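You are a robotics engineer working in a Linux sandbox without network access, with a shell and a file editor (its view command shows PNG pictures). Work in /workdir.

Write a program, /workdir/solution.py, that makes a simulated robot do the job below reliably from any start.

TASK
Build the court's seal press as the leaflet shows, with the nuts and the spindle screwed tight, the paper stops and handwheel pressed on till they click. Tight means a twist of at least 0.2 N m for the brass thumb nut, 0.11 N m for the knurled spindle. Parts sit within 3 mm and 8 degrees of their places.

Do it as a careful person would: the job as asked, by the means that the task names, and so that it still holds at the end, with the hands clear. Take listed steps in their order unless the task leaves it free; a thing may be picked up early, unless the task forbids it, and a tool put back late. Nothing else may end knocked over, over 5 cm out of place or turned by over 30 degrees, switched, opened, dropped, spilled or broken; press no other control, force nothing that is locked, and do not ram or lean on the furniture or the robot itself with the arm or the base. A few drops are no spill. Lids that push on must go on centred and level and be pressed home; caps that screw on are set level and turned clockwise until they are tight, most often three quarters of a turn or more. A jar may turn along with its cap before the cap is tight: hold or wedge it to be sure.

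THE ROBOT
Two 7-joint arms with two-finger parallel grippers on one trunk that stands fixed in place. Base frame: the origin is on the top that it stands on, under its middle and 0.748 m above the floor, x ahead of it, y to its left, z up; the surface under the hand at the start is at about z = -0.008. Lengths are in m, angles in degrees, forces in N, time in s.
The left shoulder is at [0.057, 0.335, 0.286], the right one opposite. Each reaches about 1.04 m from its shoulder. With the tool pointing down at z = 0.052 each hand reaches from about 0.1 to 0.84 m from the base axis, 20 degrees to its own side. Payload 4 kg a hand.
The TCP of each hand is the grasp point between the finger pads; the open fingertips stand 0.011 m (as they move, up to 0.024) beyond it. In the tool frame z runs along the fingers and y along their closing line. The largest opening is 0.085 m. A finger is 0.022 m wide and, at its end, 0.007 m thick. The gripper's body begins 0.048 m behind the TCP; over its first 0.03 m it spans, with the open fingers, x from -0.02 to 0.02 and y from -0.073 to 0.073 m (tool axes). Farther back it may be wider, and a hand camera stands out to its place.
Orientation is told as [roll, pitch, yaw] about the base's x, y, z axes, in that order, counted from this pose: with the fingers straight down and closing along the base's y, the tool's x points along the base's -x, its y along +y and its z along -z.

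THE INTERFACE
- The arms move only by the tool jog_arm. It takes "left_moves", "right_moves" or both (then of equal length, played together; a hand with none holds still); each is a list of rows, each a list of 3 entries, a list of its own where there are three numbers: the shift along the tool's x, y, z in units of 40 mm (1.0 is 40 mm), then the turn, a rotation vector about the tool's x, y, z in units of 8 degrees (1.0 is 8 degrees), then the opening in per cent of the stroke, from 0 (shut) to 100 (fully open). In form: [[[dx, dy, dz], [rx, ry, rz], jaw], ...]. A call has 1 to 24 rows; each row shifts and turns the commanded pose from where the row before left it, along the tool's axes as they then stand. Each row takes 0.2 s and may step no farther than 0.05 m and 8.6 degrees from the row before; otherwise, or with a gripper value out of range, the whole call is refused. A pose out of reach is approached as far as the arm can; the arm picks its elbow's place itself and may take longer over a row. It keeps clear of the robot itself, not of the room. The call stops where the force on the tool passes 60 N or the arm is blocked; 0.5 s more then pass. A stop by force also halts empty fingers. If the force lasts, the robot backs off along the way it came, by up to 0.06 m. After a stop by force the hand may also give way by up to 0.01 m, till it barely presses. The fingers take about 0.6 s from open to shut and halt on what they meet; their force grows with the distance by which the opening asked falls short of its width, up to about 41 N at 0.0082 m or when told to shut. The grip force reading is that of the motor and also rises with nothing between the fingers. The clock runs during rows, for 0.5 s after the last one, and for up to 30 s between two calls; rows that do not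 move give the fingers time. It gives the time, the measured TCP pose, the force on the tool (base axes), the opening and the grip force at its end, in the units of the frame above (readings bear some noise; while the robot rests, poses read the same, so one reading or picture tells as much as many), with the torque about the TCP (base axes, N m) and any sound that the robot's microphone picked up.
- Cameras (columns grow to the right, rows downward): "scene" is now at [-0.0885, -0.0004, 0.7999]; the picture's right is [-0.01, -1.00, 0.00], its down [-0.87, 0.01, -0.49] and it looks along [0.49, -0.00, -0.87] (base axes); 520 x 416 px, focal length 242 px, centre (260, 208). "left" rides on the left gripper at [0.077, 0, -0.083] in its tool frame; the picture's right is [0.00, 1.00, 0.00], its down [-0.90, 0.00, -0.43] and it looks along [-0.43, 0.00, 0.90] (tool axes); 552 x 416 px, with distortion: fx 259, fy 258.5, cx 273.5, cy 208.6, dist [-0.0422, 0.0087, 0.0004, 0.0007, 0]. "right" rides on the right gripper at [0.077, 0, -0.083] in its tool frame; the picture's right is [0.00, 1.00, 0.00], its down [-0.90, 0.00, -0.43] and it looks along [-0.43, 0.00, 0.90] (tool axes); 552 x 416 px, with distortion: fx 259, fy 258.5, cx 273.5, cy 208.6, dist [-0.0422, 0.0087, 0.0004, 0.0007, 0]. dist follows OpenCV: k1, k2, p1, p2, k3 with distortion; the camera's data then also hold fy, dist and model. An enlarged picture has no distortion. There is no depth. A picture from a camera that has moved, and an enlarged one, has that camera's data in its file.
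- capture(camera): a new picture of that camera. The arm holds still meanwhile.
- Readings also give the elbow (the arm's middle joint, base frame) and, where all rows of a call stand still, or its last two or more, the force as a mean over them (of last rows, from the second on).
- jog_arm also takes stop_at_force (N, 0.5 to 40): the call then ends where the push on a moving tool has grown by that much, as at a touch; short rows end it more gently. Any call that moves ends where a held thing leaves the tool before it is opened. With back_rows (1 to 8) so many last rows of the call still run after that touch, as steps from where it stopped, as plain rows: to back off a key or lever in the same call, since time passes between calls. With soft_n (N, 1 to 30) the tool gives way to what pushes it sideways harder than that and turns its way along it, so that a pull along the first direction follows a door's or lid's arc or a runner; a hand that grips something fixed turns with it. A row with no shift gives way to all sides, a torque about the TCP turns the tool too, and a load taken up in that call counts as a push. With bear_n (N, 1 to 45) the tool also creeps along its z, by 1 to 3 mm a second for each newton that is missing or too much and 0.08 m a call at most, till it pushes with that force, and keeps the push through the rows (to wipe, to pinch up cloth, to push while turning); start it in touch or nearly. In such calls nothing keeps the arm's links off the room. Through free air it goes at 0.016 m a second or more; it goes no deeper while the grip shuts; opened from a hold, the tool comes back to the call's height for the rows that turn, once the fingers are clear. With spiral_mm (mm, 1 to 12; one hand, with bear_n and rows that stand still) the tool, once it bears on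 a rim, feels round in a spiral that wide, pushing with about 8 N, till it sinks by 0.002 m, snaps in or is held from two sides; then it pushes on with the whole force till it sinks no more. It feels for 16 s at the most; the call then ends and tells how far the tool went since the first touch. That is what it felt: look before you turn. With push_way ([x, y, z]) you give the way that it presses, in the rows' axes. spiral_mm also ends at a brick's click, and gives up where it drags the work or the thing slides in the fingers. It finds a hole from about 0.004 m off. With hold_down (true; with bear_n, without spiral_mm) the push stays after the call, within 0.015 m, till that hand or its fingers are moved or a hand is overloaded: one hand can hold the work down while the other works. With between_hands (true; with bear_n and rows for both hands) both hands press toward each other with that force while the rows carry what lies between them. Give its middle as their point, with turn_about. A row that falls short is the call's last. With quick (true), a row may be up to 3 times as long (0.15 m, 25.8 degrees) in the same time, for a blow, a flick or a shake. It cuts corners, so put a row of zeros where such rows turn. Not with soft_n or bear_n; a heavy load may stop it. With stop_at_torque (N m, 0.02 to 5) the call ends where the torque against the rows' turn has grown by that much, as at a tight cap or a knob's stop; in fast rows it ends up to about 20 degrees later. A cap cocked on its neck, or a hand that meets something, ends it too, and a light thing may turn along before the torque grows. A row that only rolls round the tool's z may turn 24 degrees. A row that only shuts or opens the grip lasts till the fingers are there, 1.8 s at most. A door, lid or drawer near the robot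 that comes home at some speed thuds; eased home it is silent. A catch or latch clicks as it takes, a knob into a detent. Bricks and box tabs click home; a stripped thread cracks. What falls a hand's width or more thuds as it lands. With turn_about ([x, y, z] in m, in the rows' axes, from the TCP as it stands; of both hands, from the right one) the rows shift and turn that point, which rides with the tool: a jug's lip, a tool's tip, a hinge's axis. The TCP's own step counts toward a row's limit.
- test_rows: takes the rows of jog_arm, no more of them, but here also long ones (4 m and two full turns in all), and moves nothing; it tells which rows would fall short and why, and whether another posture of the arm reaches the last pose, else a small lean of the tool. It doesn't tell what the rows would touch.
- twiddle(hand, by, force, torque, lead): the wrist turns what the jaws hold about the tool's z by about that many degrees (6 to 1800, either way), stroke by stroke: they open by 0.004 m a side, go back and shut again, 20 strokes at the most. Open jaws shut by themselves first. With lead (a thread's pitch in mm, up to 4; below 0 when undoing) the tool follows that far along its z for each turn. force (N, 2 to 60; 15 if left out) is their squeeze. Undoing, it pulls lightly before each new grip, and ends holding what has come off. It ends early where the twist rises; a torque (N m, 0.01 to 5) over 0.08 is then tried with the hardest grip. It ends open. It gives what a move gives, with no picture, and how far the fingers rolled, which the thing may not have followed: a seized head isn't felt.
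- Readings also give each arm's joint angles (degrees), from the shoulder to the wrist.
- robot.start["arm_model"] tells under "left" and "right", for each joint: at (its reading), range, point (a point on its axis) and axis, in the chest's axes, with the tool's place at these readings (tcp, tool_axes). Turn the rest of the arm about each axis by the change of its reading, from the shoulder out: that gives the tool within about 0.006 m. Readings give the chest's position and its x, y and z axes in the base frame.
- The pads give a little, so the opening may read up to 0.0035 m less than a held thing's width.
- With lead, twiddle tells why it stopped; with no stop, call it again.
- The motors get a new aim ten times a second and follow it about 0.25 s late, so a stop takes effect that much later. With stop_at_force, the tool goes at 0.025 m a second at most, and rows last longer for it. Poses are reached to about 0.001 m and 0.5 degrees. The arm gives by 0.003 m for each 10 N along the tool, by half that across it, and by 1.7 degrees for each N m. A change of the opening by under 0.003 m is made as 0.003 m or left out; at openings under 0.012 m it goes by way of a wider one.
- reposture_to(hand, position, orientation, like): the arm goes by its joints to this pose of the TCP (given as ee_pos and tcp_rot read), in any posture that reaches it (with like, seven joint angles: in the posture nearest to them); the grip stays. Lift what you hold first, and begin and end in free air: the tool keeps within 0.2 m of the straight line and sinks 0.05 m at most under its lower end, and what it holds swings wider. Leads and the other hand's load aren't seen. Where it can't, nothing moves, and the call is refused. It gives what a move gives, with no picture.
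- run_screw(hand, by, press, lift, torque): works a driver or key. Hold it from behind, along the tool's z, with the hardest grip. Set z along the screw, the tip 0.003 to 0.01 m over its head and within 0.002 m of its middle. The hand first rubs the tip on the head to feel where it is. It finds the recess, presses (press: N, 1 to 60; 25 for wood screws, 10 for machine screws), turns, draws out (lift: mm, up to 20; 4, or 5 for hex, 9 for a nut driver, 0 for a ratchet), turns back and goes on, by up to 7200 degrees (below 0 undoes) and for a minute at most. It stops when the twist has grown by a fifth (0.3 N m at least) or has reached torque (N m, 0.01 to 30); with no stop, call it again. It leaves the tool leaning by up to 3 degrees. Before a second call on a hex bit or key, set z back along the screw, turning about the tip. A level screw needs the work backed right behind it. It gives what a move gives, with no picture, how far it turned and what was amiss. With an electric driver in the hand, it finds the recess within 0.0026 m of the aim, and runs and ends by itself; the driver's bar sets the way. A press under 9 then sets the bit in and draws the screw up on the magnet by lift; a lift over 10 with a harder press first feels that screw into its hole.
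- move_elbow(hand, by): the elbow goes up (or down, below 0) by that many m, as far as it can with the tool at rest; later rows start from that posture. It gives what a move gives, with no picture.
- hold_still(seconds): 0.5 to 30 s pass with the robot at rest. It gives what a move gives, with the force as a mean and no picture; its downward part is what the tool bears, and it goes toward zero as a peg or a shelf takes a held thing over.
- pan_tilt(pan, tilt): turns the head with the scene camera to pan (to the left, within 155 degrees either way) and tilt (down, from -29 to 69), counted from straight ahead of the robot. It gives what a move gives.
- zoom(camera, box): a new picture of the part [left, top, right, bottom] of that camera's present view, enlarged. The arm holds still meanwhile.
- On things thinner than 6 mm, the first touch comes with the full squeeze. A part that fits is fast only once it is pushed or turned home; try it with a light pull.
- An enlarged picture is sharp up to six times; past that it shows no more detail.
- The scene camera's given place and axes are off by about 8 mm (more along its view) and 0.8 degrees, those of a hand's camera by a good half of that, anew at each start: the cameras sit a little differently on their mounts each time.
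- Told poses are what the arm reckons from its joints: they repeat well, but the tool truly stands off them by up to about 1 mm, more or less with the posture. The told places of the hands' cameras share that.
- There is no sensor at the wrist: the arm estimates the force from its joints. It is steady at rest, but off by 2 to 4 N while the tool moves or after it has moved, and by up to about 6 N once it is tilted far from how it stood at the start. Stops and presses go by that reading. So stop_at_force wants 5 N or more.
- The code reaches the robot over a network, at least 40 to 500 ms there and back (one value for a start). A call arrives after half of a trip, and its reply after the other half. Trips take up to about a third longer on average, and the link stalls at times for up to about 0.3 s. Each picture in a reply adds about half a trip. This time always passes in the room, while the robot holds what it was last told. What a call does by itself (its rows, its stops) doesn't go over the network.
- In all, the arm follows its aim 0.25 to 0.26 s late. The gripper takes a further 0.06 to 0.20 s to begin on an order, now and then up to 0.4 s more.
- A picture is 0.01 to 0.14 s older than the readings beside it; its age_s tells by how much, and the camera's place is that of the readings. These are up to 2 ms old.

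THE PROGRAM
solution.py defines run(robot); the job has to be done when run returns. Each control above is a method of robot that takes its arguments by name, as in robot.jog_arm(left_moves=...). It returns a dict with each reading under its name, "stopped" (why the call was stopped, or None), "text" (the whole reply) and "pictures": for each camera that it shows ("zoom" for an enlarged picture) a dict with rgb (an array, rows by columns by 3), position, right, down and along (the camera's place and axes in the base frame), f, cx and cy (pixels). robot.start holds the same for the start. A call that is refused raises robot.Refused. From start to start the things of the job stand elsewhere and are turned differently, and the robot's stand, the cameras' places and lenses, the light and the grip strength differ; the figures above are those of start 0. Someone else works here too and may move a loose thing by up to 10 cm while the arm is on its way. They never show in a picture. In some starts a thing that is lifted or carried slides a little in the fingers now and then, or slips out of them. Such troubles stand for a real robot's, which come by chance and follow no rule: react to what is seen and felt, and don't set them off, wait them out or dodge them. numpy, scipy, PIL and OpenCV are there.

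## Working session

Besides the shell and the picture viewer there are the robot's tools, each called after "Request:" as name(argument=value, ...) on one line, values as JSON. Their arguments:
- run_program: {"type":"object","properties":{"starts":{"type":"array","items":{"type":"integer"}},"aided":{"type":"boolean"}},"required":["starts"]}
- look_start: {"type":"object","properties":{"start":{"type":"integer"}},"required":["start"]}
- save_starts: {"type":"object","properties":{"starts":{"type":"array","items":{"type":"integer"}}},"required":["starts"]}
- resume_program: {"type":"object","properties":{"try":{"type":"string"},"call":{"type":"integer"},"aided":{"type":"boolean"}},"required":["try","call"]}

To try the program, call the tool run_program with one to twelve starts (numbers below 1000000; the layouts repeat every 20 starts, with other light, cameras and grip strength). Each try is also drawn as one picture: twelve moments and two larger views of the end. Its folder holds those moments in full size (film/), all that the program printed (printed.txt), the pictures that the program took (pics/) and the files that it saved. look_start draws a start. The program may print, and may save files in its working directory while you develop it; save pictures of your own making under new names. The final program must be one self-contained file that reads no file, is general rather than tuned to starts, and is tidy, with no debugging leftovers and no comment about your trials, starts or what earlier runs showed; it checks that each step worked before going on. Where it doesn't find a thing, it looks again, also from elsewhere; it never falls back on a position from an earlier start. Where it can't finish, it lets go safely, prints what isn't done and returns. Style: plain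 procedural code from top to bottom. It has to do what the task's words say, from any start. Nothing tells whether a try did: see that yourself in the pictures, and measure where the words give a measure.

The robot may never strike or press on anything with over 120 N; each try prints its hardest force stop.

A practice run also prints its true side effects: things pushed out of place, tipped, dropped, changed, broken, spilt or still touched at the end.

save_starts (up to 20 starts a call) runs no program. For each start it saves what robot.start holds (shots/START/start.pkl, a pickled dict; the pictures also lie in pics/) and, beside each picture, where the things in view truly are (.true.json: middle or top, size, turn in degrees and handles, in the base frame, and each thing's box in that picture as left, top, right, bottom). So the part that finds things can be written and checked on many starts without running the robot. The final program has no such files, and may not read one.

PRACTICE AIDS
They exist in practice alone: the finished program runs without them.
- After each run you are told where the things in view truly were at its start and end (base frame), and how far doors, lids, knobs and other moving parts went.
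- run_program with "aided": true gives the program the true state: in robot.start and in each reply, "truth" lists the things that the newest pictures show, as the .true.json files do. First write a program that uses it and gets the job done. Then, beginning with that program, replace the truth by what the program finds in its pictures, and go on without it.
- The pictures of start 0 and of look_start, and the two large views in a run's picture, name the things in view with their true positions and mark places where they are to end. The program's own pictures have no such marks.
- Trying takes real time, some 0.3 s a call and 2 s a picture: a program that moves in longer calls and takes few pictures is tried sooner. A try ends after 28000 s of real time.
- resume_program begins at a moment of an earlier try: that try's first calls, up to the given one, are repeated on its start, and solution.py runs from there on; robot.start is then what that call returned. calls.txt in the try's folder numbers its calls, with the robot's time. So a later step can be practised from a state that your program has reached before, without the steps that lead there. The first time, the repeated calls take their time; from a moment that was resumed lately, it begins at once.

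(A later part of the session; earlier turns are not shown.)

```bash
cd /workdir && wc -l src/*.py && cat src/a_geometry.py src/b_shapes.py
```

```text
   99 src/a_geometry.py
  123 src/b_shapes.py
  168 src/c_edges.py
  113 src/d_search.py
  146 src/e_motion.py
  162 src/f_cameras.py
  134 src/g_finding.py
  187 src/h_planning.py
  285 src/i_handling.py
  223 src/j_building.py
 1640 total
"""Builds the seal press that the leaflet shows. Lengths are in mm, angles in degrees."""

from functools import lru_cache

import cv2
import numpy as np
from scipy.optimize import least_squares
from scipy.spatial.transform import Rotation

HANDS = ("left", "right")
SIDE = {"left": 1, "right": -1}
OTHER = {"left": "right", "right": "left"}
X, Y, Z = np.eye(3)

state = {}


class Failed(Exception):
    """A step did not work out."""


# ---------------------------------------------------------------- poses

def frame(position=(0, 0, 0), axes=np.eye(3)):
    pose = np.eye(4)
    pose[:3, :3] = axes
    pose[:3, 3] = position
    return pose


def shift(x=0, y=0, z=0):
    return frame((x, y, z))


def spin(vector):
    """Rotation matrix of a rotation vector in degrees."""
    return Rotation.from_rotvec(vector, degrees=True).as_matrix()


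def turn(axis, angle):
    return frame(axes=spin(axis * angle))


def turn_vector(axes):
    return Rotation.from_matrix(axes).as_rotvec(degrees=True)


def inverse(pose):
    return frame(-pose[:3, :3].T @ pose[:3, 3], pose[:3, :3].T)


def carry(pose, points):
    return np.asarray(points) @ pose[:3, :3].T + pose[:3, 3]


def nudged(pose, change):
    """The pose shifted, and turned about its own origin, along the outer axes."""
    return frame(pose[:3, 3] + change[:3], spin(change[3:]) @ pose[:3, :3])


def difference(pose, other):
    """The change that nudges other onto pose."""
    return np.r_[pose[:3, 3] - other[:3, 3], turn_vector(pose[:3, :3] @ other[:3, :3].T)]


def length(vectors):
    return np.linalg.norm(vectors, axis=-1)


def unit(vectors):
    return vectors / np.maximum(length(vectors), 1e-9)[..., None]


def wrapped(angle):
    return (angle + 180) % 360 - 180


def heading(vector):
    return np.degrees(np.arctan2(vector[1], vector[0]))


def angle_between(a, b):
    return np.degrees(np.arccos(np.clip(a @ b, -1, 1)))


def lean(pose):
    return angle_between(pose[:3, 2], Z)


def leaning(azimuth, tilt):
    """Axes whose z leans by tilt towards azimuth."""
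    return spin(Z * azimuth) @ spin(Y * tilt)


def downward(azimuth, tilt=0):
    """Tool axes with the fingers down and the camera towards azimuth; tilt lifts the camera."""
    return spin(Z * azimuth) @ spin(X * 180) @ spin(Y * tilt)


# ---------------------------------------------------------------- shapes

def rod(radius, low, high, bevels=(0, 0), at=(0, 0), bores=(), paint=None):
    """An upright cylinder. A bore is (x, y, radius) and shows on both end faces."""
    return {"round": True, "half": np.array([radius, radius, (high - low) / 2]), "bevels": bevels,
            "middle": np.array([*at, (low + high) / 2]), "bores": bores, "paint": paint}


def block(size_x, size_y, low, high, at=(0, 0), bores=(), paint=None):
    return {"round": False, "half": np.array([size_x, size_y, high - low]) / 2,
            "middle": np.array([*at, (low + high) / 2]), "bores": bores, "paint": paint}


def tube(radius, inner, low, high, bevel=0.48, at=(0, 0), paint=None):
    return rod(radius, low, high, (bevel, bevel), at, [(0, 0, inner)], paint)


ROD_X, ROD_TOP, PLATE_TOP = 52, 106.4, 16
HOLE_X, HOLE_Y = 26, 33
BOARD_THICK, REST_TOP = 10, 8

# Each part stands along its z as it does in the press; the origin is the middle of its main body.
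SHAPES = {
    "paper stop": [rod(6.5, -9, 9, (0, 1.1), paint="white"), rod(3, -19, -9, (0.9, 0))],
    "counter die": [rod(19, -6, 6, (1, 1), paint="red")],
    "seal die": [rod(19, -4.5, 4.5, (0.6, 0.6), paint="brass"), rod(6, 4.5, 40.5, (0, 2.5))],
    "black pillar": [tube(9.9, 5.05, -17.9, 17.9, paint="black")],
    "guide bar": [block(131.9, 23.7, -4, 4, bores=[(-ROD_X, 0, 4.7), (0, 0, 6.7), (ROD_X, 0, 4.7)], paint="steel")],
    "brass pillar": [tube(9.9, 5.05, -11.9, 11.9, paint="brass")],
    "bridge": [block(135.1, 29.4, -6, 6, bores=[(-ROD_X, 0, 4.6), (ROD_X, 0, 4.6)], paint="green"),
               tube(12.05, 6.3, 6, 8.8, 0, paint="brass")],
    "thumb nut": [tube(13.25, 5, -3.9, 7.1, paint="brass"), rod(9, -7, -3.9, (0.5, 0), bores=[(0, 0, 5)], paint="brass")],
    "spindle": [rod(13, -7, 7, (0.6, 0.6), paint="steel"), rod(5.5, -31, -7, (1, 0), paint="steel"),
                rod(5, 7, 17, (0, 1))],
    "handwheel": [rod(26.7, -6, 6, (1.2, 1.5), paint="black"), rod(12, 6, 10, (0, 4), paint="brass")],
}

# The press and its board, from the middle of the base's underside: x to the right, y to the leaflet.
PLATE = [block(149.35, 89.75, 0, PLATE_TOP, bores=[(s * HOLE_X, HOLE_Y, 3.23) for s in (-1, 1)], paint="green"),
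         tube(23.66, 19.9, PLATE_TOP, 20.4, 0), block(167, 106.9, 0, 6.6)]
RODS = [rod(3.9, PLATE_TOP, ROD_TOP, (0, 0.9), (s * ROD_X, 0)) for s in (-1, 1)]
BOARD = [block(658.4, 268.5, -BOARD_THICK, 0, (0, 15))]
MAT = [block(644, 254, 0, 0.2, (0, 15))]
HOLDERS = [tube(11, 6.3, 0, 25, 0, (-150, 20)), rod(4.6, 0, 6, at=(145, 20))]
for side in (-1, 1):
    HOLDERS += [rod(3.8, 0, 7, at=(side * x, y)) for x, y in ((220, 20), (285, 20), (280, -65))]
    HOLDERS += [block(8, 42, 0, REST_TOP, (side * x, 105)) for x in (160, 220)]
    HOLDERS += [tube(9, 3.3, 0, 10, 0, (side * 221 + 1, -65))]

GROUND = [block(660, 270, -200, 0, (0, 15)), block(3000, 3000, -200, -BOARD_THICK)]
WALLS = [block(400, 3000, 0, 2000, (s * 820, 0)) for s in (-1, 1)] + [block(3000, 400, 0, 2000, (0, 570))]
LEAFLET = [block(421, 3, 0, 310, (0, 1.5)), block(421, 60, -20, 310, (0, 30))]
LEAFLET_PLACE = shift(0, 154, -BOARD_THICK) @ turn(X, -29)

# The robot's own mast and arm stands, in the base frame.
STANDS = [block(130, 70, -30, 20), block(60, 60, 20, 300)]
for side in (-1, 1):
    STANDS += [block(120, 120, -30, 10, (60, side * 330)), rod(56, 10, 340, at=(60, side * 330))]

STROKE = 85.2
PAD_WIDE, PAD_THICK, PAD_LONG = 21.8, 6.5, 37.5


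def tip_reach(opening):
    """How far the fingertips stand beyond the TCP; they swing on links."""
    return np.sqrt(57.15 ** 2 - (opening / 2 - 5.5) ** 2) - 32.65


def pads(opening):
    """Both finger pads as the hand's camera sees them: a shape and its pose in the tool's frame."""
    shape = []
    for low in (opening / 2, -opening / 2 - PAD_THICK):
        shape.append(block(PAD_WIDE, PAD_LONG - 5, low, low + PAD_THICK, (0, (PAD_LONG + 5) / 2)))
        shape += [rod(5, low, low + PAD_THICK, at=(s * (PAD_WIDE / 2 - 5), 5)) for s in (-1, 1)]
    return shape, frame(Z * tip_reach(opening), spin(X * -90))


def fingers(opening):
    """What backs the pads, and the links that carry them, in the tool's frame."""
    shape = []
    for side in (-1, 1):
        shape += [block(15, 13, -18, tip_reach(opening) - 6.5, (0, side * (opening / 2 + 7.5))),
                  block(28, 33, -60, tip_reach(opening) - 42, (0, side * (opening / 2 + 19.5)))]
    return shape


PALM = [block(36, 146, -100, -48), rod(46, -300, -100), block(20, 44, -122, -85, (-45, 0)),
        block(66, 28, -117, -84, (66, 0)), block(47, 94, -165, -143, (56.5, 0))]


def extent(shape):
    """How far a shape reaches from its origin."""
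    return length(skin(shape, 50)).max()


def skin(shape, spacing):
    """Points all over a shape's surface."""
    points = []
    for solid in shape:
        half = solid["half"]
        grid = np.stack(np.meshgrid(*(np.linspace(-1, 1, int(2 * h / spacing) + 2) for h in half)), -1).reshape(-1, 3)
        grid = grid[np.abs(grid).max(axis=1) == 1]
        if solid["round"]:
            grid[:, :2] = unit(grid[:, :2]) * np.abs(grid[:, :2]).max(axis=1, keepdims=True)
        points.append(solid["middle"] + grid * half)
    return np.concatenate(points)


def clearance(points, things, enough=20.0):
    """Each point's distance from the nearest of the things, which are shapes with poses; below 0 inside."""
    columns, nearest = np.ascontiguousarray(np.transpose(points)), np.full(len(points), float(enough))
    for shape, pose in things:
        local = pose[:3, :3].T @ (columns - pose[:3, 3:])
        low, high = local.min(axis=1), local.max(axis=1)
        for solid in shape:
            if (np.abs(solid["middle"] - (low + high) / 2) - solid["half"] - (high - low) / 2).max() < enough:
                x, y, z = np.abs(local - solid["middle"][:, None])
                beyond = np.array([np.hypot(x, y), 0 * y, z] if solid["round"] else [x, y, z]) - solid["half"][:, None]
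                outside = np.sqrt(np.sum(np.maximum(beyond, 0) ** 2, axis=0))
                nearest = np.minimum(nearest, outside + np.minimum(beyond.max(axis=0), 0))
    return nearest
```

```bash
cd /workdir && cat src/e_motion.py src/f_cameras.py
```

```text
# ---------------------------------------------------------------- moving

UPPER_ARM, FOREARM, WRIST_TO_TCP = 421, 314, 309.5
PARKED_JOINTS = [-8, 12, 0, 95, 0, 73, 38]
TOOL_ZERO = np.diag([-1.0, 1.0, -1.0])


def order(control, **arguments):
    """Calls a control of the robot and keeps its readings."""
    reply = getattr(state["robot"], control)(**arguments)
    state["reading"].update(reply)
    state["clicked"] |= any("heard" in line and ("snap" in line or "click" in line) for line in reply["text"].splitlines())
    return reply


def measured(hand):
    axes = Rotation.from_euler("xyz", state["reading"][hand + "_tcp_rot"], degrees=True).as_matrix()
    return frame(1000 * np.array(state["reading"][hand + "_ee_pos"]), axes @ TOOL_ZERO)


def opening(hand):
    return 1000 * state["reading"][hand + "_opening"]


def force(hand):
    return np.array(state["reading"][hand + "_contact_force"])


def hand_solids(hand):
    """The hand's fingers as they now stand, as shapes with poses."""
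    shape, pose = pads(opening(hand))
    return [(fingers(opening(hand)), measured(hand)), (shape, measured(hand) @ pose)]


def shoulder(hand):
    return np.array([60, 335 * SIDE[hand], 286])


def posture(hand, pose):
    """For an arm with its elbow up: the shoulder's distance to the wrist, the wrist's bend and its roll."""
    span = pose[:3, 3] - WRIST_TO_TCP * pose[:3, 2] - shoulder(hand)
    reach, along = length(span), unit(span)
    near = np.clip((UPPER_ARM ** 2 + reach ** 2 - FOREARM ** 2) / (2 * reach), -UPPER_ARM, UPPER_ARM)
    elbow = near * along + np.sqrt(UPPER_ARM ** 2 - near ** 2) * unit(Z - along[2] * along)
    forearm = pose[:3, :3].T @ unit(span - elbow)
    return reach, angle_between(forearm, Z), heading(forearm)


def reachable(hand, pose, grace=0):
    reach, bend, roll = posture(hand, pose)
    return min(reach - 256, 712 - reach, bend - 9, 108 - bend, 162 - abs(roll)) > -grace


def way_between(hand, start, end, spacing=np.inf):
    """Poses along a straight way, turning the way round that the wrist's roll allows."""
    swing = np.cross(start[:3, 2], end[:3, 2])
    swing = unit(swing) * angle_between(start[:3, 2], end[:3, 2])
    twist = turn_vector((spin(swing) @ start[:3, :3]).T @ end[:3, :3])[2]
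    if abs(twist) > 15 or length(end[:3, 3] - start[:3, 3]) > 100:
        roll = posture(hand, start)[2] - posture(hand, end)[2]
        twist = roll + wrapped(twist - roll)
    count = int(max(np.hypot(length(swing), twist) / min(spacing, 60), length(end[:3, 3] - start[:3, 3]) / spacing)) + 1
    return [frame(start[:3, 3] + share * (end[:3, 3] - start[:3, 3]),
                  spin(share * swing) @ start[:3, :3] @ spin(Z * share * twist))
            for share in np.arange(1, count + 1) / count]


def rows_through(hand, poses, step):
    """Rows of at most step mm from the present aim through the poses."""
    rows, here = [], state[hand]["aim"]
    for pose in poses:
        change = difference(pose, here)
        count = max(1, int(np.ceil(max(length(change[:3]) / step, length(change[3:]) / 8.4))))
        for _ in range(count):
            local = here[:3, :3].T @ change.reshape(2, 3).T / count
            rows.append([(local[:, 0] / 40).tolist(), (local[:, 1] / 8).tolist(), state[hand]["jaw"]])
            here = nudged(here, change / count)
    return rows


def resting_rows(hand, count):
    return [[[0, 0, 0], [0, 0, 0], state[hand]["jaw"]]] * count


def forget_aim(hand):
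    state[hand].update(aim=measured(hand), samples=1)


def trim_aim(hand):
    """The arm scatters round its aim, so the reckoned aim is drawn only gently towards each reading."""
    arm = state[hand]
    error = difference(measured(hand), arm["aim"])
    arm["samples"] = min(arm["samples"] + 1, 4)
    arm["aim"] = nudged(arm["aim"], error / arm["samples"])


def go(hand, *poses, step=45, free=True, **options):
    """Moves through the poses and gives the last reply. In free air, a move that falls short fails."""
    way = [state[hand]["aim"]]
    for pose in poses:
        way += way_between(hand, way[-1], pose)
    rows = rows_through(hand, way[1:], step) + resting_rows(hand, 2 * free)
    for first in range(0, len(rows), 24):
        reply = order("jog_arm", **{hand + "_moves": rows[first:first + 24]}, **options)
        if reply["stopped"]:
            break
    state[hand]["aim"] = way[-1]
    error = difference(measured(hand), way[-1])
    if reply["stopped"] or (free and (length(error[:3]) > 3 or length(error[3:]) > 2)):
        print("short", hand, error.round(1), reply["stopped"])  #DBG
        forget_aim(hand)
        if free and (reply["stopped"] or length(error[:3]) > 8 or length(error[3:]) > 4):
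            state[hand]["stuck"] = not reply["stopped"]
            raise Failed(f"the {hand} hand fell short: {reply['stopped'] or 'out of reach'}")
    elif free:
        trim_aim(hand)
    return reply


def set_jaws(hand, width):
    state[hand]["jaw"] = float(np.clip(100 * width / STROKE, 0, 100))
    order("jog_arm", **{hand + "_moves": resting_rows(hand, 1)})


def wind_back(hand):
    """Rolls the wrist back against the clock and lifts the elbow, with the tool otherwise at rest."""
    roll = -50 - SIDE[hand] * state["reading"][hand + "_joint angles"][6]
    order("jog_arm", **{hand + "_moves": [[[0, 0, 0], [0, 0, roll / 128], state[hand]["jaw"]]] * 16})
    order("move_elbow", hand=hand, by=0.3)
    forget_aim(hand)


def parking(hand):
    return frame((450, 385 * SIDE[hand], 330), downward(-30 * SIDE[hand]))


def unwind(hand):
    """Brings the arm by its joints into its usual posture, elbow up, at its parking place."""
    pose = parking(hand)
    order("reposture_to", hand=hand, position=(pose[:3, 3] / 1000).tolist(), like=PARKED_JOINTS,
          orientation=Rotation.from_matrix(pose[:3, :3] @ TOOL_ZERO).as_euler("xyz", degrees=True).tolist())
    order("jog_arm", **{hand + "_moves": [[[0, 0, -0.1], [0, 0, 0], state[hand]["jaw"]]] + resting_rows(hand, 2)})
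    forget_aim(hand)
    print("unwind", hand, difference(measured(hand), pose).round(1), state["reading"][hand + "_joint angles"])  #DBG


# ---------------------------------------------------------------- cameras

def told_pose(picture):
    axes = Rotation.from_matrix(np.array([picture["right"], picture["down"], picture["along"]]).T).as_matrix()
    return frame(1000 * np.array(picture["position"]), axes)


def enlarged(camera, camera_pose, point, radius):
    """An enlarged picture that shows at least radius round a point, where the camera's field allows."""
    whole = state["lenses"][camera]
    size = np.array(whole["rgb"].shape[1::-1])
    local = carry(inverse(camera_pose), point)
    half = size / 2 * np.clip(2 * whole["f"] * radius / local[2] / size[1], 1 / 6, 0.99)
    middle = np.clip((whole["cx"], whole["cy"]) + whole["f"] * local[:2] / local[2], half, size - half)
    return order("zoom", camera=camera, box=np.r_[middle - half, middle + half].tolist())["pictures"]["zoom"]


def hand_view(hand, point, radius, blockers=()):
    """A hand camera's view of a point; it also holds the tool's pose at that moment."""
    arm = state[hand]
    picture = enlarged(hand, measured(hand) @ arm["mount"], point, radius)
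    tool = told_pose(picture) @ inverse(arm["told mount"])
    view = make_view(picture, tool @ arm["mount"], [*hand_solids(hand), *blockers])
    view["tool"] = tool
    if "mat" in arm:
        view["mat"] = arm["mat"]
    return view


def scene_view(point, radius):
    head = state["scene"]
    view = make_view(enlarged("scene", head["pose"], point, radius), head["pose"])
    if "mat" in head:
        view["mat"] = head["mat"]
    return view


def mat_colour(views, press):
    """The colour of the well lit mat round the press."""
    spots = [(x, y, 0) for x in range(-110, 111, 5) for y in range(-90, 91, 5) if abs(x) > 92 or abs(y) > 62]
    colours = []
    for view in views:
        pixels = project(view, carry(press, spots)).astype(int)
        pixels = pixels[inside(view, pixels)]
        colours.append(view["rgb"][pixels[:, 1], pixels[:, 0]])
    colours = np.concatenate(colours).astype(float)
    return np.median(colours[colours[:, 1] >= np.percentile(colours[:, 1], 30)], axis=0)


def best_fit(shape, attitudes, view, middle, half, grain, slack):
    """The best fitting pose of a large, plain shape, with its support and covariance."""
    matches = rough_matches(shape, attitudes, view, middle, half, grain)
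    return max((fit(shape, pose, [view], slack, 2 * grain) for _, pose in matches[:4]), key=lambda result: result[1])


def find_board():
    """Finds the board with the head's camera; its error is taken out once the hands have seen the press."""
    state["scene"] = {"pose": told_pose(order("capture", camera="scene")["pictures"]["scene"])}
    middle = np.array([320.0, 0, 0])
    view = scene_view(middle, 420)
    attitudes = [turn(Z, yaw) for yaw in range(-115, -64)]
    pose, support, _ = best_fit(BOARD + MAT + PLATE, attitudes, view, middle, 180, 3, [30, 30, 15, 1, 1, 3])
    if support < 0.3:
        raise Failed("the board is not in sight")
    state["scene"].update(mat=mat_colour([view], pose), press=pose)
    state["press"] = frame(pose[:3, 3], spin(Z * heading(pose[:3, 0])))


def solve_mount(hand, press_views, finger_views):
    """Sets the camera's mount and the press so that all views agree."""
    arm, press, sights = state[hand], state["press"], []
    for view in press_views:
        view["pose"] = view["tool"] @ arm["mount"]
        seen, _, spread = fit(PLATE + RODS, view["pose"] @ view["press"], [view], [5] * 3 + [2] * 3, 1)
        sights.append((view, seen, spread + np.diag([0.25] * 3 + [0.06] * 3) ** 2, None))
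    for view in finger_views:
        view["pose"] = view["tool"] @ arm["mount"]
        shape, place = pads(view["opening"])
        seen, _, spread = max((fit(shape, view["tool"] @ shift(z=z) @ place, [view], [1] * 3 + [0.2] * 3, 0.7)
                               for z in np.arange(-3, 4)), key=lambda result: result[1])
        sights.append((view, seen, spread + np.diag([0.15] * 3 + [0.3] * 3) ** 2, place))

    def misfits(change):
        mount, errors = nudged(arm["mount"], change[:6]), [change[9:11] / 0.05, change[:3] / 10]
        for view, seen, spread, place in sights:
            expected = nudged(press, change[6:]) if place is None else view["tool"] @ place
            error = difference(view["tool"] @ mount @ inverse(view["pose"]) @ seen, expected)
            errors.append(np.linalg.solve(np.linalg.cholesky(spread), error))
        return np.concatenate(errors)

    change = least_squares(misfits, np.zeros(12), loss="soft_l1").x
    arm["mount"], state["press"] = nudged(arm["mount"], change[:6]), nudged(press, change[6:] * (1, 1, 1, 0, 0, 1))
    print(hand, "mount", difference(arm["mount"], arm["told mount"]).round(2), "press", state["press"][:3, 3].round(2), round(heading(state["press"][:3, 0]), 2), "worst", np.abs(misfits(np.r_[np.zeros(6), change[6:]])).max().round(1))  #DBG


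def calibrate(hand):
    """Works out where the hand's camera sits and where the press stands, from views of it and of the fingers."""
    arm, press = state[hand], state["press"]
    towards_robot = heading(-press[:3, 1])
    views, finger_views = [], []
    for azimuth, tilt, height, width in ((30, 0, 190, 50), (0, 0, 145, 22), (0, 25, 155, 85), (90, 0, 150, 85),
                                         (150, 0, 150, 85), (210, 0, 150, 85), (270, 0, 150, 85)):
        axes = downward(towards_robot + azimuth * SIDE[hand], tilt)
        pose = frame(press[:3, 3] - height * axes[:, 2], axes)
        if not reachable(hand, pose):
            continue
        arm["jaw"] = 100 * width / STROKE
        go(hand, pose)
        if width < 85:
            finger_views.append(hand_view(hand, carry(pose, Z * 8), 34) | {"blockers": [], "opening": opening(hand)})
        view = hand_view(hand, carry(press, Z * 35), 85 if views else 120)
        attitudes = [shift(z=press[2, 3] + rise) @ turn(Z, heading(press[:3, 0]) + yaw)
                     for rise in ((0,) if views else (-24, -12, 0, 12, 24)) for yaw in (-2, 0, 2)]
        seen, support, _ = best_fit(PLATE, attitudes, view, press[:3, 3], 25 if views else 60, 1.2, [20] * 3 + [1, 1, 3])
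        print(hand, "press", round(support, 2), difference(seen, press).round(2))  #DBG
        if support > 0.4:
            views.append(view | {"press": inverse(view["pose"]) @ seen})
            press = frame(seen[:3, 3], spin(Z * heading(seen[:3, 0])))
    if len(views) < 3:
        raise Failed(f"the {hand} camera does not make out the press")
    state["press"] = press
    solve_mount(hand, views, [])
    solve_mount(hand, views, finger_views)
    arm["level"], arm["mat"] = state["press"][2, 3], mat_colour(views, state["press"])


def survey():
    """Pictures of the whole board and its surroundings from the head's camera, set right by the board itself."""
    head = state["scene"]
    seen = head.pop("press", state["press"])
    views = [scene_view(carry(seen, (x, y, 0)), 130) for x in (-280, 0, 280) for y in (-85, 115)]
    seen, support, _ = fit(BOARD + MAT + HOLDERS + PLATE + RODS, seen, views, [10, 10, 10, 1, 1, 1], 2)
    correction = state["press"] @ inverse(seen)
    print("survey", round(support, 2), difference(state["press"], seen).round(2))  #DBG
    head["pose"] = correction @ head["pose"]
    for view in views:
        view["pose"] = head["pose"]
    if "leaflet" not in state:
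        state["leaflet"] = max((fit(LEAFLET[:1], state["press"] @ shift(x) @ LEAFLET_PLACE, views, [10, 0, 0, 0, 0, 0], 4,
                                    axes=state["press"][:3, :3]) for x in range(-40, 41, 10)), key=lambda result: result[1])[0]
    return views


def get_ready(robot):
    state.clear()
    state.update(robot=robot, reading=dict(robot.start), lenses=robot.start["pictures"], dice=np.random.default_rng(0),
                 built=[], mirages=[], mishaps=0, clicked=False,
                 parts=[{"name": name, "pose": None, "hand": None} for name, _, _ in STEPS])
    for hand in HANDS:
        mount = inverse(measured(hand)) @ told_pose(robot.start["pictures"][hand])
        state[hand] = {"mount": mount, "told mount": mount, "jaw": 100.0, "way out": None}
        forget_aim(hand)
    for hand in HANDS:
        here = measured(hand)
        go(hand, frame((min(here[0, 3], 380), here[1, 3], max(here[2, 3], 350)), here[:3, :3]), free=False)
        unwind(hand)
    find_board()
    for hand in HANDS:
        calibrate(hand)
        go(hand, shift(z=60) @ state[hand]["aim"], parking(hand))
```

```bash
cd /workdir && cat src/h_planning.py
```

```text
# ---------------------------------------------------------------- planning grasps and ways

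GRIP_DEPTHS = {"paper stop": 12, "counter die": 6, "seal die": 20, "black pillar": 14, "guide bar": 9,
               "brass pillar": 14, "bridge": 11, "thumb nut": 10, "spindle": 10, "handwheel": 10}
ROUTE_COSTS = {"ready": 0, "pass on": 1, "stand up": 2, "lay down": 4}


def obstacles(hand, part=None):
    """All that the hand has to keep clear of, but for one part."""
    other_hand = [(PALM, measured(OTHER[hand])), *hand_solids(OTHER[hand])]
    return [(GROUND + WALLS, state["press"])] + other_hand + furniture() + other_parts(part)


def nearby(things, point, reach):
    """The things, cut down to their solids within reach of a point."""
    near = [([solid for solid in shape if clearance([point], [([solid], pose)], reach)[0] < reach], pose) for shape, pose in things]
    return [(shape, pose) for shape, pose in near if shape]


@lru_cache
def hand_points(width):
    """Points on the fingertips and on the rest of the hand, in the tool's frame."""
    shape, pose = pads(width)
    return np.r_[carry(pose, skin(shape, 3.5)), skin(fingers(width)[::2], 5)], skin(fingers(width)[1::2] + PALM, 9)


def room(tool, width, things):
    """The gap between the hand and the things; the coarser bulk of the hand counts as somewhat larger."""
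    tips, bulk = hand_points(round(width))
    gap = clearance(carry(tool, tips), things).min()
    return gap if gap < 0 else min(gap, clearance(carry(tool, bulk), things).min() - 4)


def strain(hand, tool):
    """How awkward a pose is for the arm; infinite unless the pose and the way up from it are in reach."""
    if not all(reachable(hand, shift(z=rise) @ tool) for rise in (0, 60, 120)):
        return np.inf
    reach, bend, roll = posture(hand, tool)
    return (0.3 * (roll / 160) ** 4 + 0.05 * abs(roll / 160) + 0.2 * ramp(reach, 290, 256) + 0.6 * ramp(reach, 400, 712)
            + 0.3 * ramp(bend, 90, 108) + 0.3 * ramp(bend, 25, 9))


def whim():
    """A random cost that grows with repeated mishaps, so that a plan that keeps failing gives way to others."""
    return state["dice"].uniform(0, 0.25 * max(state["mishaps"] - 1, 0))


def handle(name):
    """The piece by which a part is held while it is fitted."""
    return SHAPES[name][name == "seal die"]


def firmness(points):
    """How many of the points, told from the middle of the fingertips, lie well within the pads."""
    beyond = np.c_[np.abs(points[:, 0]) - PAD_WIDE / 2, points[:, 2]] + 5
    return ramp(5 - length(np.maximum(beyond, 0)) - np.minimum(beyond.max(axis=1), 0), 0, 3).sum()


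def holds(name, axes, down):
    """Good ways to hold a part with these axes and this way down in the tool's frame: (cost, route, its place, width)."""
    slant, top = angle_between(axes[:, 2], -Z), handle(name)["middle"][2] + handle(name)["half"][2]
    endwise, surface, found = abs(axes[1, 2]) > 0.9, skin(SHAPES[name], 2), {}
    for solid in SHAPES[name][:1 + (name in ("paper stop", "seal die", "spindle") and not endwise)]:
        middle, half, width = solid["middle"], solid["half"], 2 * solid["half"][1]
        if endwise:
            middle, width = Z * (surface[:, 2].min() + surface[:, 2].max()) / 2, np.ptp(surface[:, 2])
        spine = np.outer(np.arange(0.5 - half[2], half[2]), axes[:, 2])
        tips = hand_points(round(width))[0] - Z * tip_reach(width)
        above_ground = ((surface - middle) @ axes.T @ down).max() - (tips @ down).max() - 1.3
        for aside in range(-30, 31, 6) if name in BARS else (0, *range(-15, 16, 2)):
            deepest = min((above_ground + aside * down[0]) / down[2], GRIP_DEPTHS[name] - half[2] if slant < 3 else 12)
            for depth in np.arange(deepest, -14, -1.5):
                place = np.array([aside, 0, -depth])
                firm = firmness(spine + place * (name not in BARS, 1, 1))
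                free = top - middle[2] - ((tips - place) @ axes[:, 2]).max()
                if slant < 3 and solid is handle(name) and (name in BARS or not aside):
                    route = "ready"
                elif free > 8.5 and not endwise:
                    route, firm = "pass on", min(firm, free - 3)
                else:
                    route = "stand up" if slant < 55 and 0 in RESTING_TILTS[name] else "lay down"
                if firm > 3.5:
                    cost = ROUTE_COSTS[route] + 3 / firm + 0.006 * abs(aside) - 0.002 * depth
                    entry = (cost, route, place + Z * tip_reach(width) - axes @ middle, width)
                    found.setdefault((route, width, aside), []).append(entry)
    return [entry for entries in found.values() for entry in sorted(entries, key=lambda entry: entry[0])[:5]]


def approaches(name, pose):
    """Tool axes whose closing line is level and meets the part squarely."""
    tilt = min(lean(pose), 180 - lean(pose))
    if name in BARS:
        azimuths = heading(pose[:3, 0]) + np.array([0, 180])
    elif tilt < 1:
        azimuths = np.arange(0, 360, 15)
    else:
        azimuths = heading(pose[:3, 2]) + np.arange(0, 360, 90 if tilt > 89 else 180)
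    for azimuth in azimuths:
        towards = pose[:3, 2] @ spin(Z * azimuth)
        square = -heading(towards[[2, 0]]) if abs(towards[1]) < 0.9 else 0
        for tilt in np.arange(square % 7.5 - 60, 56, 7.5):
            yield downward(azimuth, tilt)


def plan_grasp(part, hands=HANDS):
    """The cheapest grasp that is in reach and touches nothing else."""
    name, options, known = part["name"], [], {}
    for pose in [part["pose"], part["pose"] @ turn(X, 180)][:1 + (name in EITHER_WAY_UP)]:
        for axes in approaches(name, pose):
            local = axes.T @ pose[:3, :3]
            key = tuple(np.r_[local[:, 2], axes[2]].round(2))
            for hand in hands:
                effort = strain(hand, frame(pose[:3, 3] - 20 * axes[:, 2], axes)) + 0.008 * angle_between(axes[:, 2], -Z) + whim()
                if effort < np.inf:
                    known[key] = known[key] if key in known else holds(name, local, -axes[2])
                    options += [(effort + cost, hand, pose, axes, *hold) for cost, *hold in known[key]]
    things, best = {hand: nearby(obstacles(hand, part), part["pose"][:3, 3], 250) for hand in hands}, {"cost": np.inf}
    for cost, hand, pose, axes, route, place, width in sorted(options, key=lambda option: option[0]):
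        if cost > best["cost"]:
            break
        tool = frame(pose[:3, 3] - axes @ place, axes)
        for wide in (width + 12, width + 6):
            cost += 0.1 * (wide < width + 12)
            if cost < best["cost"] and room(tool, width, things[hand]) > 0.6 and room(tool, wide, things[hand]) > 0.6:
                total = cost + 0.4 * ramp(room(shift(z=4) @ tool, wide, things[hand]), 4.8, 0.6)
                if total < best["cost"] and room(tool, width + 5, [(SHAPES[name], pose)]) > 1.2:
                    best = {"cost": total, "hand": hand, "route": route, "tool": tool, "hold": inverse(tool) @ pose,
                            "width": width, "wide": wide}
    if "tool" not in best:
        raise Failed(f"there is no room to grasp the {name}")
    return best


def plan_pose(hand, part, wanted, turns, wide):
    """The best tool pose, with its cost, that holds the part at a wanted pose turned about the vertical."""
    things, options = obstacles(hand, part), []
    for angle in turns:
        tool = nudged(wanted, np.r_[0, 0, 0, Z * angle]) @ inverse(part["hold"])
        if strain(hand, tool) < np.inf and room(tool, wide, things) > 0:
            cramped = ramp(room(shift(z=6) @ tool, wide, things), 7, 0)
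            blind = screened([wanted[:3, 3] + Z * 15], carry(tool, state[hand]["mount"][:3, 3]), [(RODS, state["press"])], 9)[0]
            options.append((strain(hand, tool) + cramped + 0.3 * blind + whim(), tool))
    return min(options, key=lambda option: option[0], default=(np.inf, None))


def plan_way(hand, goal, part=None):
    """Poses that lead up, across and down to the goal, clear of everything, also with a part in the hand."""
    start, things = state[hand]["aim"], obstacles(hand, part)
    load = carry(part["hold"], skin(SHAPES[part["name"]], 8)) if part else np.zeros((1, 3))
    width = max(opening(hand), state[hand]["jaw"] * STROKE / 100)

    def passable(poses, margin):
        samples = poses[:1] + [pose for pair in zip(poses, poses[1:]) for pose in way_between(hand, *pair, 15)]
        return all(reachable(hand, pose, 3) for pose in samples) and all(
            min(room(pose, width, things), clearance(carry(pose, load), things).min()) > margin for pose in samples)

    detours = [[]] + [[(x, y * SIDE[hand], axes)] for x, y in ((380, 200), (420, 335), (330, 0))
                      for axes in (goal[:3, :3], start[:3, :3], downward(heading((x - 60, (y - 335) * SIDE[hand]))))]
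    for margin in (12, 2):
        for detour in detours:
            for height in (0, 110, 140, 170, 200, 240, 320):
                ends = [shift(z=max(height - pose[2, 3], 0)) @ pose for pose in (start, goal)]
                middle = [frame((x, y, min(end[2, 3] for end in ends)), axes) for x, y, axes in detour]
                if passable([ends[0], *middle, ends[1]], margin):
                    return [ends[0], *middle, ends[1], goal]
    raise Failed(f"the {hand} hand finds no clear way")


def plan_viewpoint(hand, point, other_eyes=(), distance=110):
    """A handy pose from which the hand's camera sees a point, from another side than the other eyes do."""
    things, options = nearby(obstacles(hand), point, distance + 240), []
    screens = [(shape, pose) for shape, pose in things if clearance([point], [(shape, pose)])[0] > 0]
    for azimuth in range(0, 360, 20):
        for tilt in (0, -15, 15, 30, 45, -30, -45):
            axes = downward(azimuth, tilt)
            tool = frame(point - distance * axes[:, 2], axes)
            eye = carry(tool, state[hand]["mount"][:3, 3])
            cost = strain(hand, tool) + 0.01 * abs(tilt) + 0.002 * length(difference(tool, state[hand]["aim"])[3:])
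            cost += sum(2 * ramp(angle_between(unit(eye - point), unit(other - point)), 28, 0) for other in other_eyes)
            cost += screened([point], eye, screens, 3)[0] + whim()
            options.append((cost, tool))
    for cost, tool in sorted(options, key=lambda option: option[0]):
        if cost < np.inf and room(tool, STROKE, things) > 13:
            return tool
    raise Failed(f"the {hand} hand cannot get a look")
```

```bash
cd /workdir && cat src/i_handling.py
```

```text
# ---------------------------------------------------------------- taking a part up and turning it upright

def travel(hand, goal, part=None):
    go(hand, *plan_way(hand, goal, part), step=30 if part else 45)


def approach(hand, start, goal, part=None):
    """Travels to a start in free air, which is also the way out again, and goes on straight."""
    travel(hand, start, part)
    state[hand]["way out"] = start
    go(hand, goal, step=20)


def withdraw(hand):
    if state[hand]["way out"] is not None:
        go(hand, state[hand]["way out"], step=15)
        state[hand]["way out"] = None


def let_go(part):
    hand, part["hand"] = part["hand"], None
    set_jaws(hand, part["wide"])
    withdraw(hand)


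def park(hand):
    if length(difference(state[hand]["aim"], parking(hand))) > 10:
        travel(hand, parking(hand))


def look_over():
    """Checks from the head's camera that the loose parts lie where they did, and searches for those that do not."""
    for hand in HANDS:
        park(hand)
    views = survey()
    for part in state["parts"]:
        if part["pose"] is not None:
            view = best_view(views, part["pose"][:3, 3])
            pose, support, _ = fit(SHAPES[part["name"]], part["pose"], [view], [2, 2, 0.3, 0.5, 0.5, 3], 1.5)
            score = merit(part["name"], pose, [view], support)
            if score < 0.7 * part["merit"]:
                print("lost", part["name"], round(score, 2), round(part["merit"], 2))  #DBG
                part["pose"] = None
    search(views)


def known(name):
    return [part for part in state["parts"] if part["name"] == name and part["pose"] is not None]


def look_further(name):
    """Searches beyond the board with the head's camera, then with the hands' cameras where the head cannot see."""
    press = state["press"]
    search([scene_view(carry(press, (x, y, 0)), 130) for x in range(-520, 521, 260) for y in (-260, -85, 115, 290)
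            if abs(x) > 300 or abs(y) > 200])
    for x, y in ((0, 70), (-90, 0), (90, 0), (0, -60), *((x, y) for x in (-230, 230, -430, 430) for y in (170, 0, -170))):
        if known(name):
            return
        point = carry(press, (x, y, 0))
        hand = min(HANDS, key=lambda hand: length(point - shoulder(hand)))
        state[hand]["jaw"] = 100.0
        try:
            park(OTHER[hand])
            travel(hand, plan_viewpoint(hand, point, distance=200))
        except Failed:
            continue
        search([hand_view(hand, point, 130, furniture())])
    if not known(name):
        raise Failed(f"the {name} is not to be found")


def close_view(hand, part):
    """The hand camera's view of a loose part."""
    point = part["pose"][:3, 3]
    screens = nearby(furniture() + other_parts(part) + [(BOARD, shift(z=-2) @ state["press"])], point, 90)
    return hand_view(hand, point, extent(SHAPES[part["name"]]) + 18, screens)


def inspect(hand, part):
    """Measures a loose part from two sides. Gives the small shift between the part's pose and where this hand sees it."""
    name, point, views = part["name"], part["pose"][:3, 3], []
    state[hand]["jaw"] = 100.0
    for _ in range(2):
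        travel(hand, plan_viewpoint(hand, point, [view["pose"][:3, 3] for view in views]))
        views.append(close_view(hand, part))
    guesses = [part["pose"]] + [pose for view in views for _, _, pose in sightings_at(name, view, point, 12)]
    fits = [fit(SHAPES[name], pose, views, [4, 4, 4, 8, 8, 8], 3) for pose in guesses]
    score, pose = max(((merit(name, pose, views, support), pose) for pose, support, _ in fits), key=lambda result: result[0])
    print("inspect", hand, name, round(score, 2), "lean", round(lean(pose), 1), "moved", (pose - part["pose"])[:3, 3], "settle", (pose - settled(name, pose))[:3, 3], truth_error(name, pose))  #DBG
    sketch(views, [(SHAPES[name], pose)], f"{name} {score:.2f}")  #DBG
    if score < 0.25:
        part["pose"] = None
        state["mirages"].append((name, point))
        raise Failed(f"the {name} is not where it was seen")
    part["pose"] = settled(name, pose)
    return (pose - part["pose"])[:3, 3]


def pick_up(part):
    """Grasps and lifts a loose part. Gives the hand and what has to follow."""
    name = part["name"]
    try:
        looking = plan_grasp(part)["hand"]
    except Failed:
        looking = "left" if part["pose"][1, 3] > 0 else "right"
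    offset = inspect(looking, part)
    grasp = plan_grasp(part)
    hand, tool, pose = grasp["hand"], shift(*offset) @ grasp["tool"], shift(*offset) @ part["pose"]
    print("grasp", {k: v for k, v in grasp.items() if k not in ("tool", "hold")}, grasp["hold"][:3, 2:].T.ravel(), "tilt", round(180 - lean(tool)))  #DBG
    park(OTHER[hand])
    state[hand]["jaw"] = 100 * grasp["wide"] / STROKE
    rise = np.ptp(carry(pose, skin(SHAPES[name], 10))[:, 2]) + 6
    approach(hand, shift(z=rise + 30) @ tool, shift(z=rise) @ tool)
    view = close_view(hand, part)
    seen, support, _ = fit(SHAPES[name], pose, [view], [2, 2, 0.1, 0.1, 0.1, 2], 1.5)
    print("last look", round(support, 2), difference(seen, pose))  #DBG
    sketch([view], [(SHAPES[name], seen)], f"last {support:.2f}")  #DBG
    if support < 0.3 or length(difference(seen, pose)) > 4:
        raise Failed(f"the {name} has moved")
    tool = shift(*(seen - pose)[:3, 3]) @ tool
    go(hand, tool, step=5, free=False, stop_at_force=10)
    if (measured(hand) - tool)[2, 3] > 2.5:
        raise Failed(f"the fingers met something on their way to the {name}")
    set_jaws(hand, 0)
    part.update(pose=None, hand=hand, hold=grasp["hold"], width=grasp["width"], wide=grasp["wide"])
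    if not gripped(part):
        let_go(part)
        raise Failed(f"the fingers missed the {name}")
    withdraw(hand)
    measure_hold(part)
    return grasp["route"]


def gripped(part):
    return -3.6 < opening(part["hand"]) - part["width"] < 2


def measure_hold(part, screens=()):
    """Measures how the part sits in the fingers; it may have slid or swung between the pads."""
    hand, shape = part["hand"], SHAPES[part["name"]]
    view = hand_view(hand, (measured(hand) @ part["hold"])[:3, 3], extent(shape) + 16, screens)
    tool = view["tool"]

    def fitted(x, z, swing):
        guess = tool @ nudged(part["hold"], np.array([x, 0, z, 0, swing, 0]))
        pose, support, _ = fit(shape, guess, [view], [1, 0.3, 1, 0.3, 3, 0.3], 2, axes=tool[:3, :3])
        return support - 0.004 * length([x, z, swing / 2]), pose

    support, pose = max((fitted(x, z, swing) for x in (0, -5, 5) for z in (0, -5, 5, 10) for swing in (0, -10, 10)),
                        key=lambda result: result[0])
    print("hold", round(support, 2), round(merit(part["name"], pose, [view], support), 2), difference(inverse(tool) @ pose, part["hold"]), "o", opening(hand), truth_error(part["name"], pose))  #DBG
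    sketch([view], [(shape, pose)], f"hold {support:.2f}")  #DBG
    if support < 0.2 or not gripped(part):
        raise Failed(f"the {part['name']} has slipped")
    part["hold"] = inverse(tool) @ pose


def taking_pose(part):
    """Where the other hand takes a held part by its top, in the frame of the hand that holds it."""
    name = part["name"]
    solid, axis = handle(name), part["hold"][:3, 2]
    width, top = 2 * solid["half"][1], solid["middle"][2] + solid["half"][2]
    free = top - carry(inverse(part["hold"]), hand_points(round(part["width"]))[0])[:, 2].max()
    place = carry(part["hold"], Z * (top - min(free - 1.5, GRIP_DEPTHS[name]) + tip_reach(width)))
    outward = unit(np.cross(Y, axis)) * np.sign(np.cross(Y, axis) @ (Z - 0.1 * X))
    if free < 6:
        raise Failed(f"too little of the {name} stands out of the fingers")
    return frame(place, np.c_[outward, np.cross(outward, axis), -axis])


def plan_passing(part):
    """The pose in which the hand holds the part out to the other: low and beside the press, in case it falls."""
    giver, taker, taking = part["hand"], OTHER[part["hand"]], taking_pose(part)
    things, options = [(GROUND + WALLS, state["press"])] + furniture() + other_parts(), []
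    attitudes = [downward(azimuth, tilt) for azimuth in range(0, 360, 15) for tilt in range(-90, 91, 10)]
    attitudes = [axes for axes in attitudes if SIDE[giver] * (axes @ (taking[:3, 2] - Z))[1] > 0]
    for point in [(x, y, z) for x in (300, 380) for y in range(-180, 181, 90) for z in (130, 190, 260)]:
        risk = 0.6 * ramp(length(point[:2] - state["press"][:2, 3]), 180, 90) + 0.002 * point[2]
        risk += 0.0003 * length(point - measured(giver)[:3, 3])
        for axes in attitudes:
            giving = frame(point, axes)
            if reachable(giver, giving @ shift(z=-70)) and reachable(taker, giving @ taking @ shift(z=-80)):
                options.append((risk + strain(giver, giving) + strain(taker, giving @ taking) + whim(), giving))
    for cost, giving in sorted(options, key=lambda option: option[0]):
        tools = [tool @ shift(z=back) for tool in (giving, giving @ taking) for back in (0, -70)]
        if cost < np.inf and all(room(tool, STROKE, things) > 15 for tool in tools):
            print("passing at", giving[:3, 2:].T.ravel(), (giving @ taking)[:3, 2], round(cost, 2))  #DBG
            return giving
    raise Failed(f"the {part['name']} cannot be passed on")


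def pass_on(part):
    """Passes the part to the other hand, which takes it from its top."""
    name, giver, taker = part["name"], part["hand"], OTHER[part["hand"]]
    shape, width = SHAPES[name], 2 * handle(name)["half"][1]
    travel(giver, plan_passing(part), part)
    measure_hold(part)
    hold = inverse(taking_pose(part)) @ part["hold"]
    pose = measured(giver) @ part["hold"]
    state[taker]["jaw"] = 100 * (width + 14) / STROKE
    approach(taker, pose @ inverse(hold) @ shift(z=-80), pose @ inverse(hold) @ shift(z=-25))
    view = hand_view(taker, pose[:3, 3], extent(shape) + 12, hand_solids(giver))
    seen, support, _ = fit(shape, pose, [view], [1, 1, 1, 1, 1, 1], 2.5)
    print("passing", round(support, 2), difference(seen, pose), truth_error(name, seen))  #DBG
    sketch([view], [(shape, seen)], f"pass {support:.2f}")  #DBG
    if support < 0.2 or not gripped(part):
        raise Failed(f"the {name} has slipped")
    go(taker, seen @ inverse(hold), step=5, free=False, stop_at_force=10)
    if length(difference(measured(taker), seen @ inverse(hold))[:3]) > 3:
        raise Failed(f"the other hand does not reach the {name}")
    set_jaws(taker, 0)
    set_jaws(giver, part["width"] + 16)
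    part.update(hand=taker, hold=hold, width=width, wide=width + 10)
    state[taker]["way out"], state[giver]["way out"] = None, state[giver]["aim"] @ shift(z=-70)
    withdraw(giver)
    park(giver)
    measure_hold(part)


def set_down(part):
    """Puts the part on a free spot of the mat where it is easy to grasp, upright if the hold allows."""
    name, hand, press = part["name"], part["hand"], state["press"]
    spots = carry(press, [(x, y, 0) for x in range(-280, 281, 10) for y in range(-90, 91, 10)])
    gaps = clearance(spots + Z * 3, furniture() + other_parts(part), extent(SHAPES[name]) + 30)
    efforts = [strain(hand, frame(spot + Z * 30, downward(heading(spot - shoulder(hand))))) for spot in spots]
    spots = spots[np.argsort(np.array(efforts) - 0.05 * gaps)][:60:4]
    for tilt in RESTING_TILTS[name]:
        axis = part["hold"][:3, 2]
        ups = [spin(Y * way * tilt) @ axis for way in (-1, 1)]
        up = min(ups, key=lambda vector: vector[2])
        resting = frame(axes=downward(0, heading((-up[2], up[0]))) @ part["hold"][:3, :3])
        resting = shift(z=-carry(resting, skin(SHAPES[name], 2))[:, 2].min()) @ resting
        for spot in spots if up[2] < -0.5 else ():
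            cost, tool = plan_pose(hand, part, shift(*spot) @ resting, range(0, 360, 15), part["wide"])
            if cost < 0.6 + 0.2 * state["mishaps"]:
                approach(hand, shift(z=60) @ tool, shift(z=12) @ tool, part)
                go(hand, shift(z=-0.3) @ tool, step=2, free=False, stop_at_force=7)
                part.update(pose=settled(name, measured(hand) @ part["hold"]), merit=0.4)
                let_go(part)
                return
    raise Failed(f"there is no room to put the {name} down")


def fetch(name, goal):
    """Brings a part of that name into a hand that holds it from its top."""
    look_over()
    if not known(name):
        look_further(name)
    part = min(known(name), key=lambda part: length(part["pose"][:3, 3] - goal) / 2000 - part["merit"] + whim())
    for _ in range(3):
        route = pick_up(part)
        if route == "pass on":
            pass_on(part)
        if route in ("ready", "pass on"):
            return part
        set_down(part)
    raise Failed(f"the {name} cannot be turned upright")


def free_arm(hand):
    """Lifts an arm that could not follow its way, and brings it back into its usual posture."""
    state[hand]["way out"] = None
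    order("move_elbow", hand=hand, by=0.3)
    forget_aim(hand)
    go(hand, shift(z=max(260 - measured(hand)[2, 3], 10)) @ measured(hand), step=20, free=False)
    if measured(hand)[2, 3] > 200:
        unwind(hand)
    forget_aim(hand)


def recover():
    """After a mishap: backs the hands out and puts down what they still hold."""
    for part in state["parts"]:
        if part["hand"] and opening(part["hand"]) < 2:
            let_go(part)
    for hand in HANDS:
        if state[hand].pop("stuck", False):
            free_arm(hand)
        withdraw(hand)
    for part in state["parts"]:
        if part["hand"]:
            park(OTHER[part["hand"]])
            set_down(part)
```

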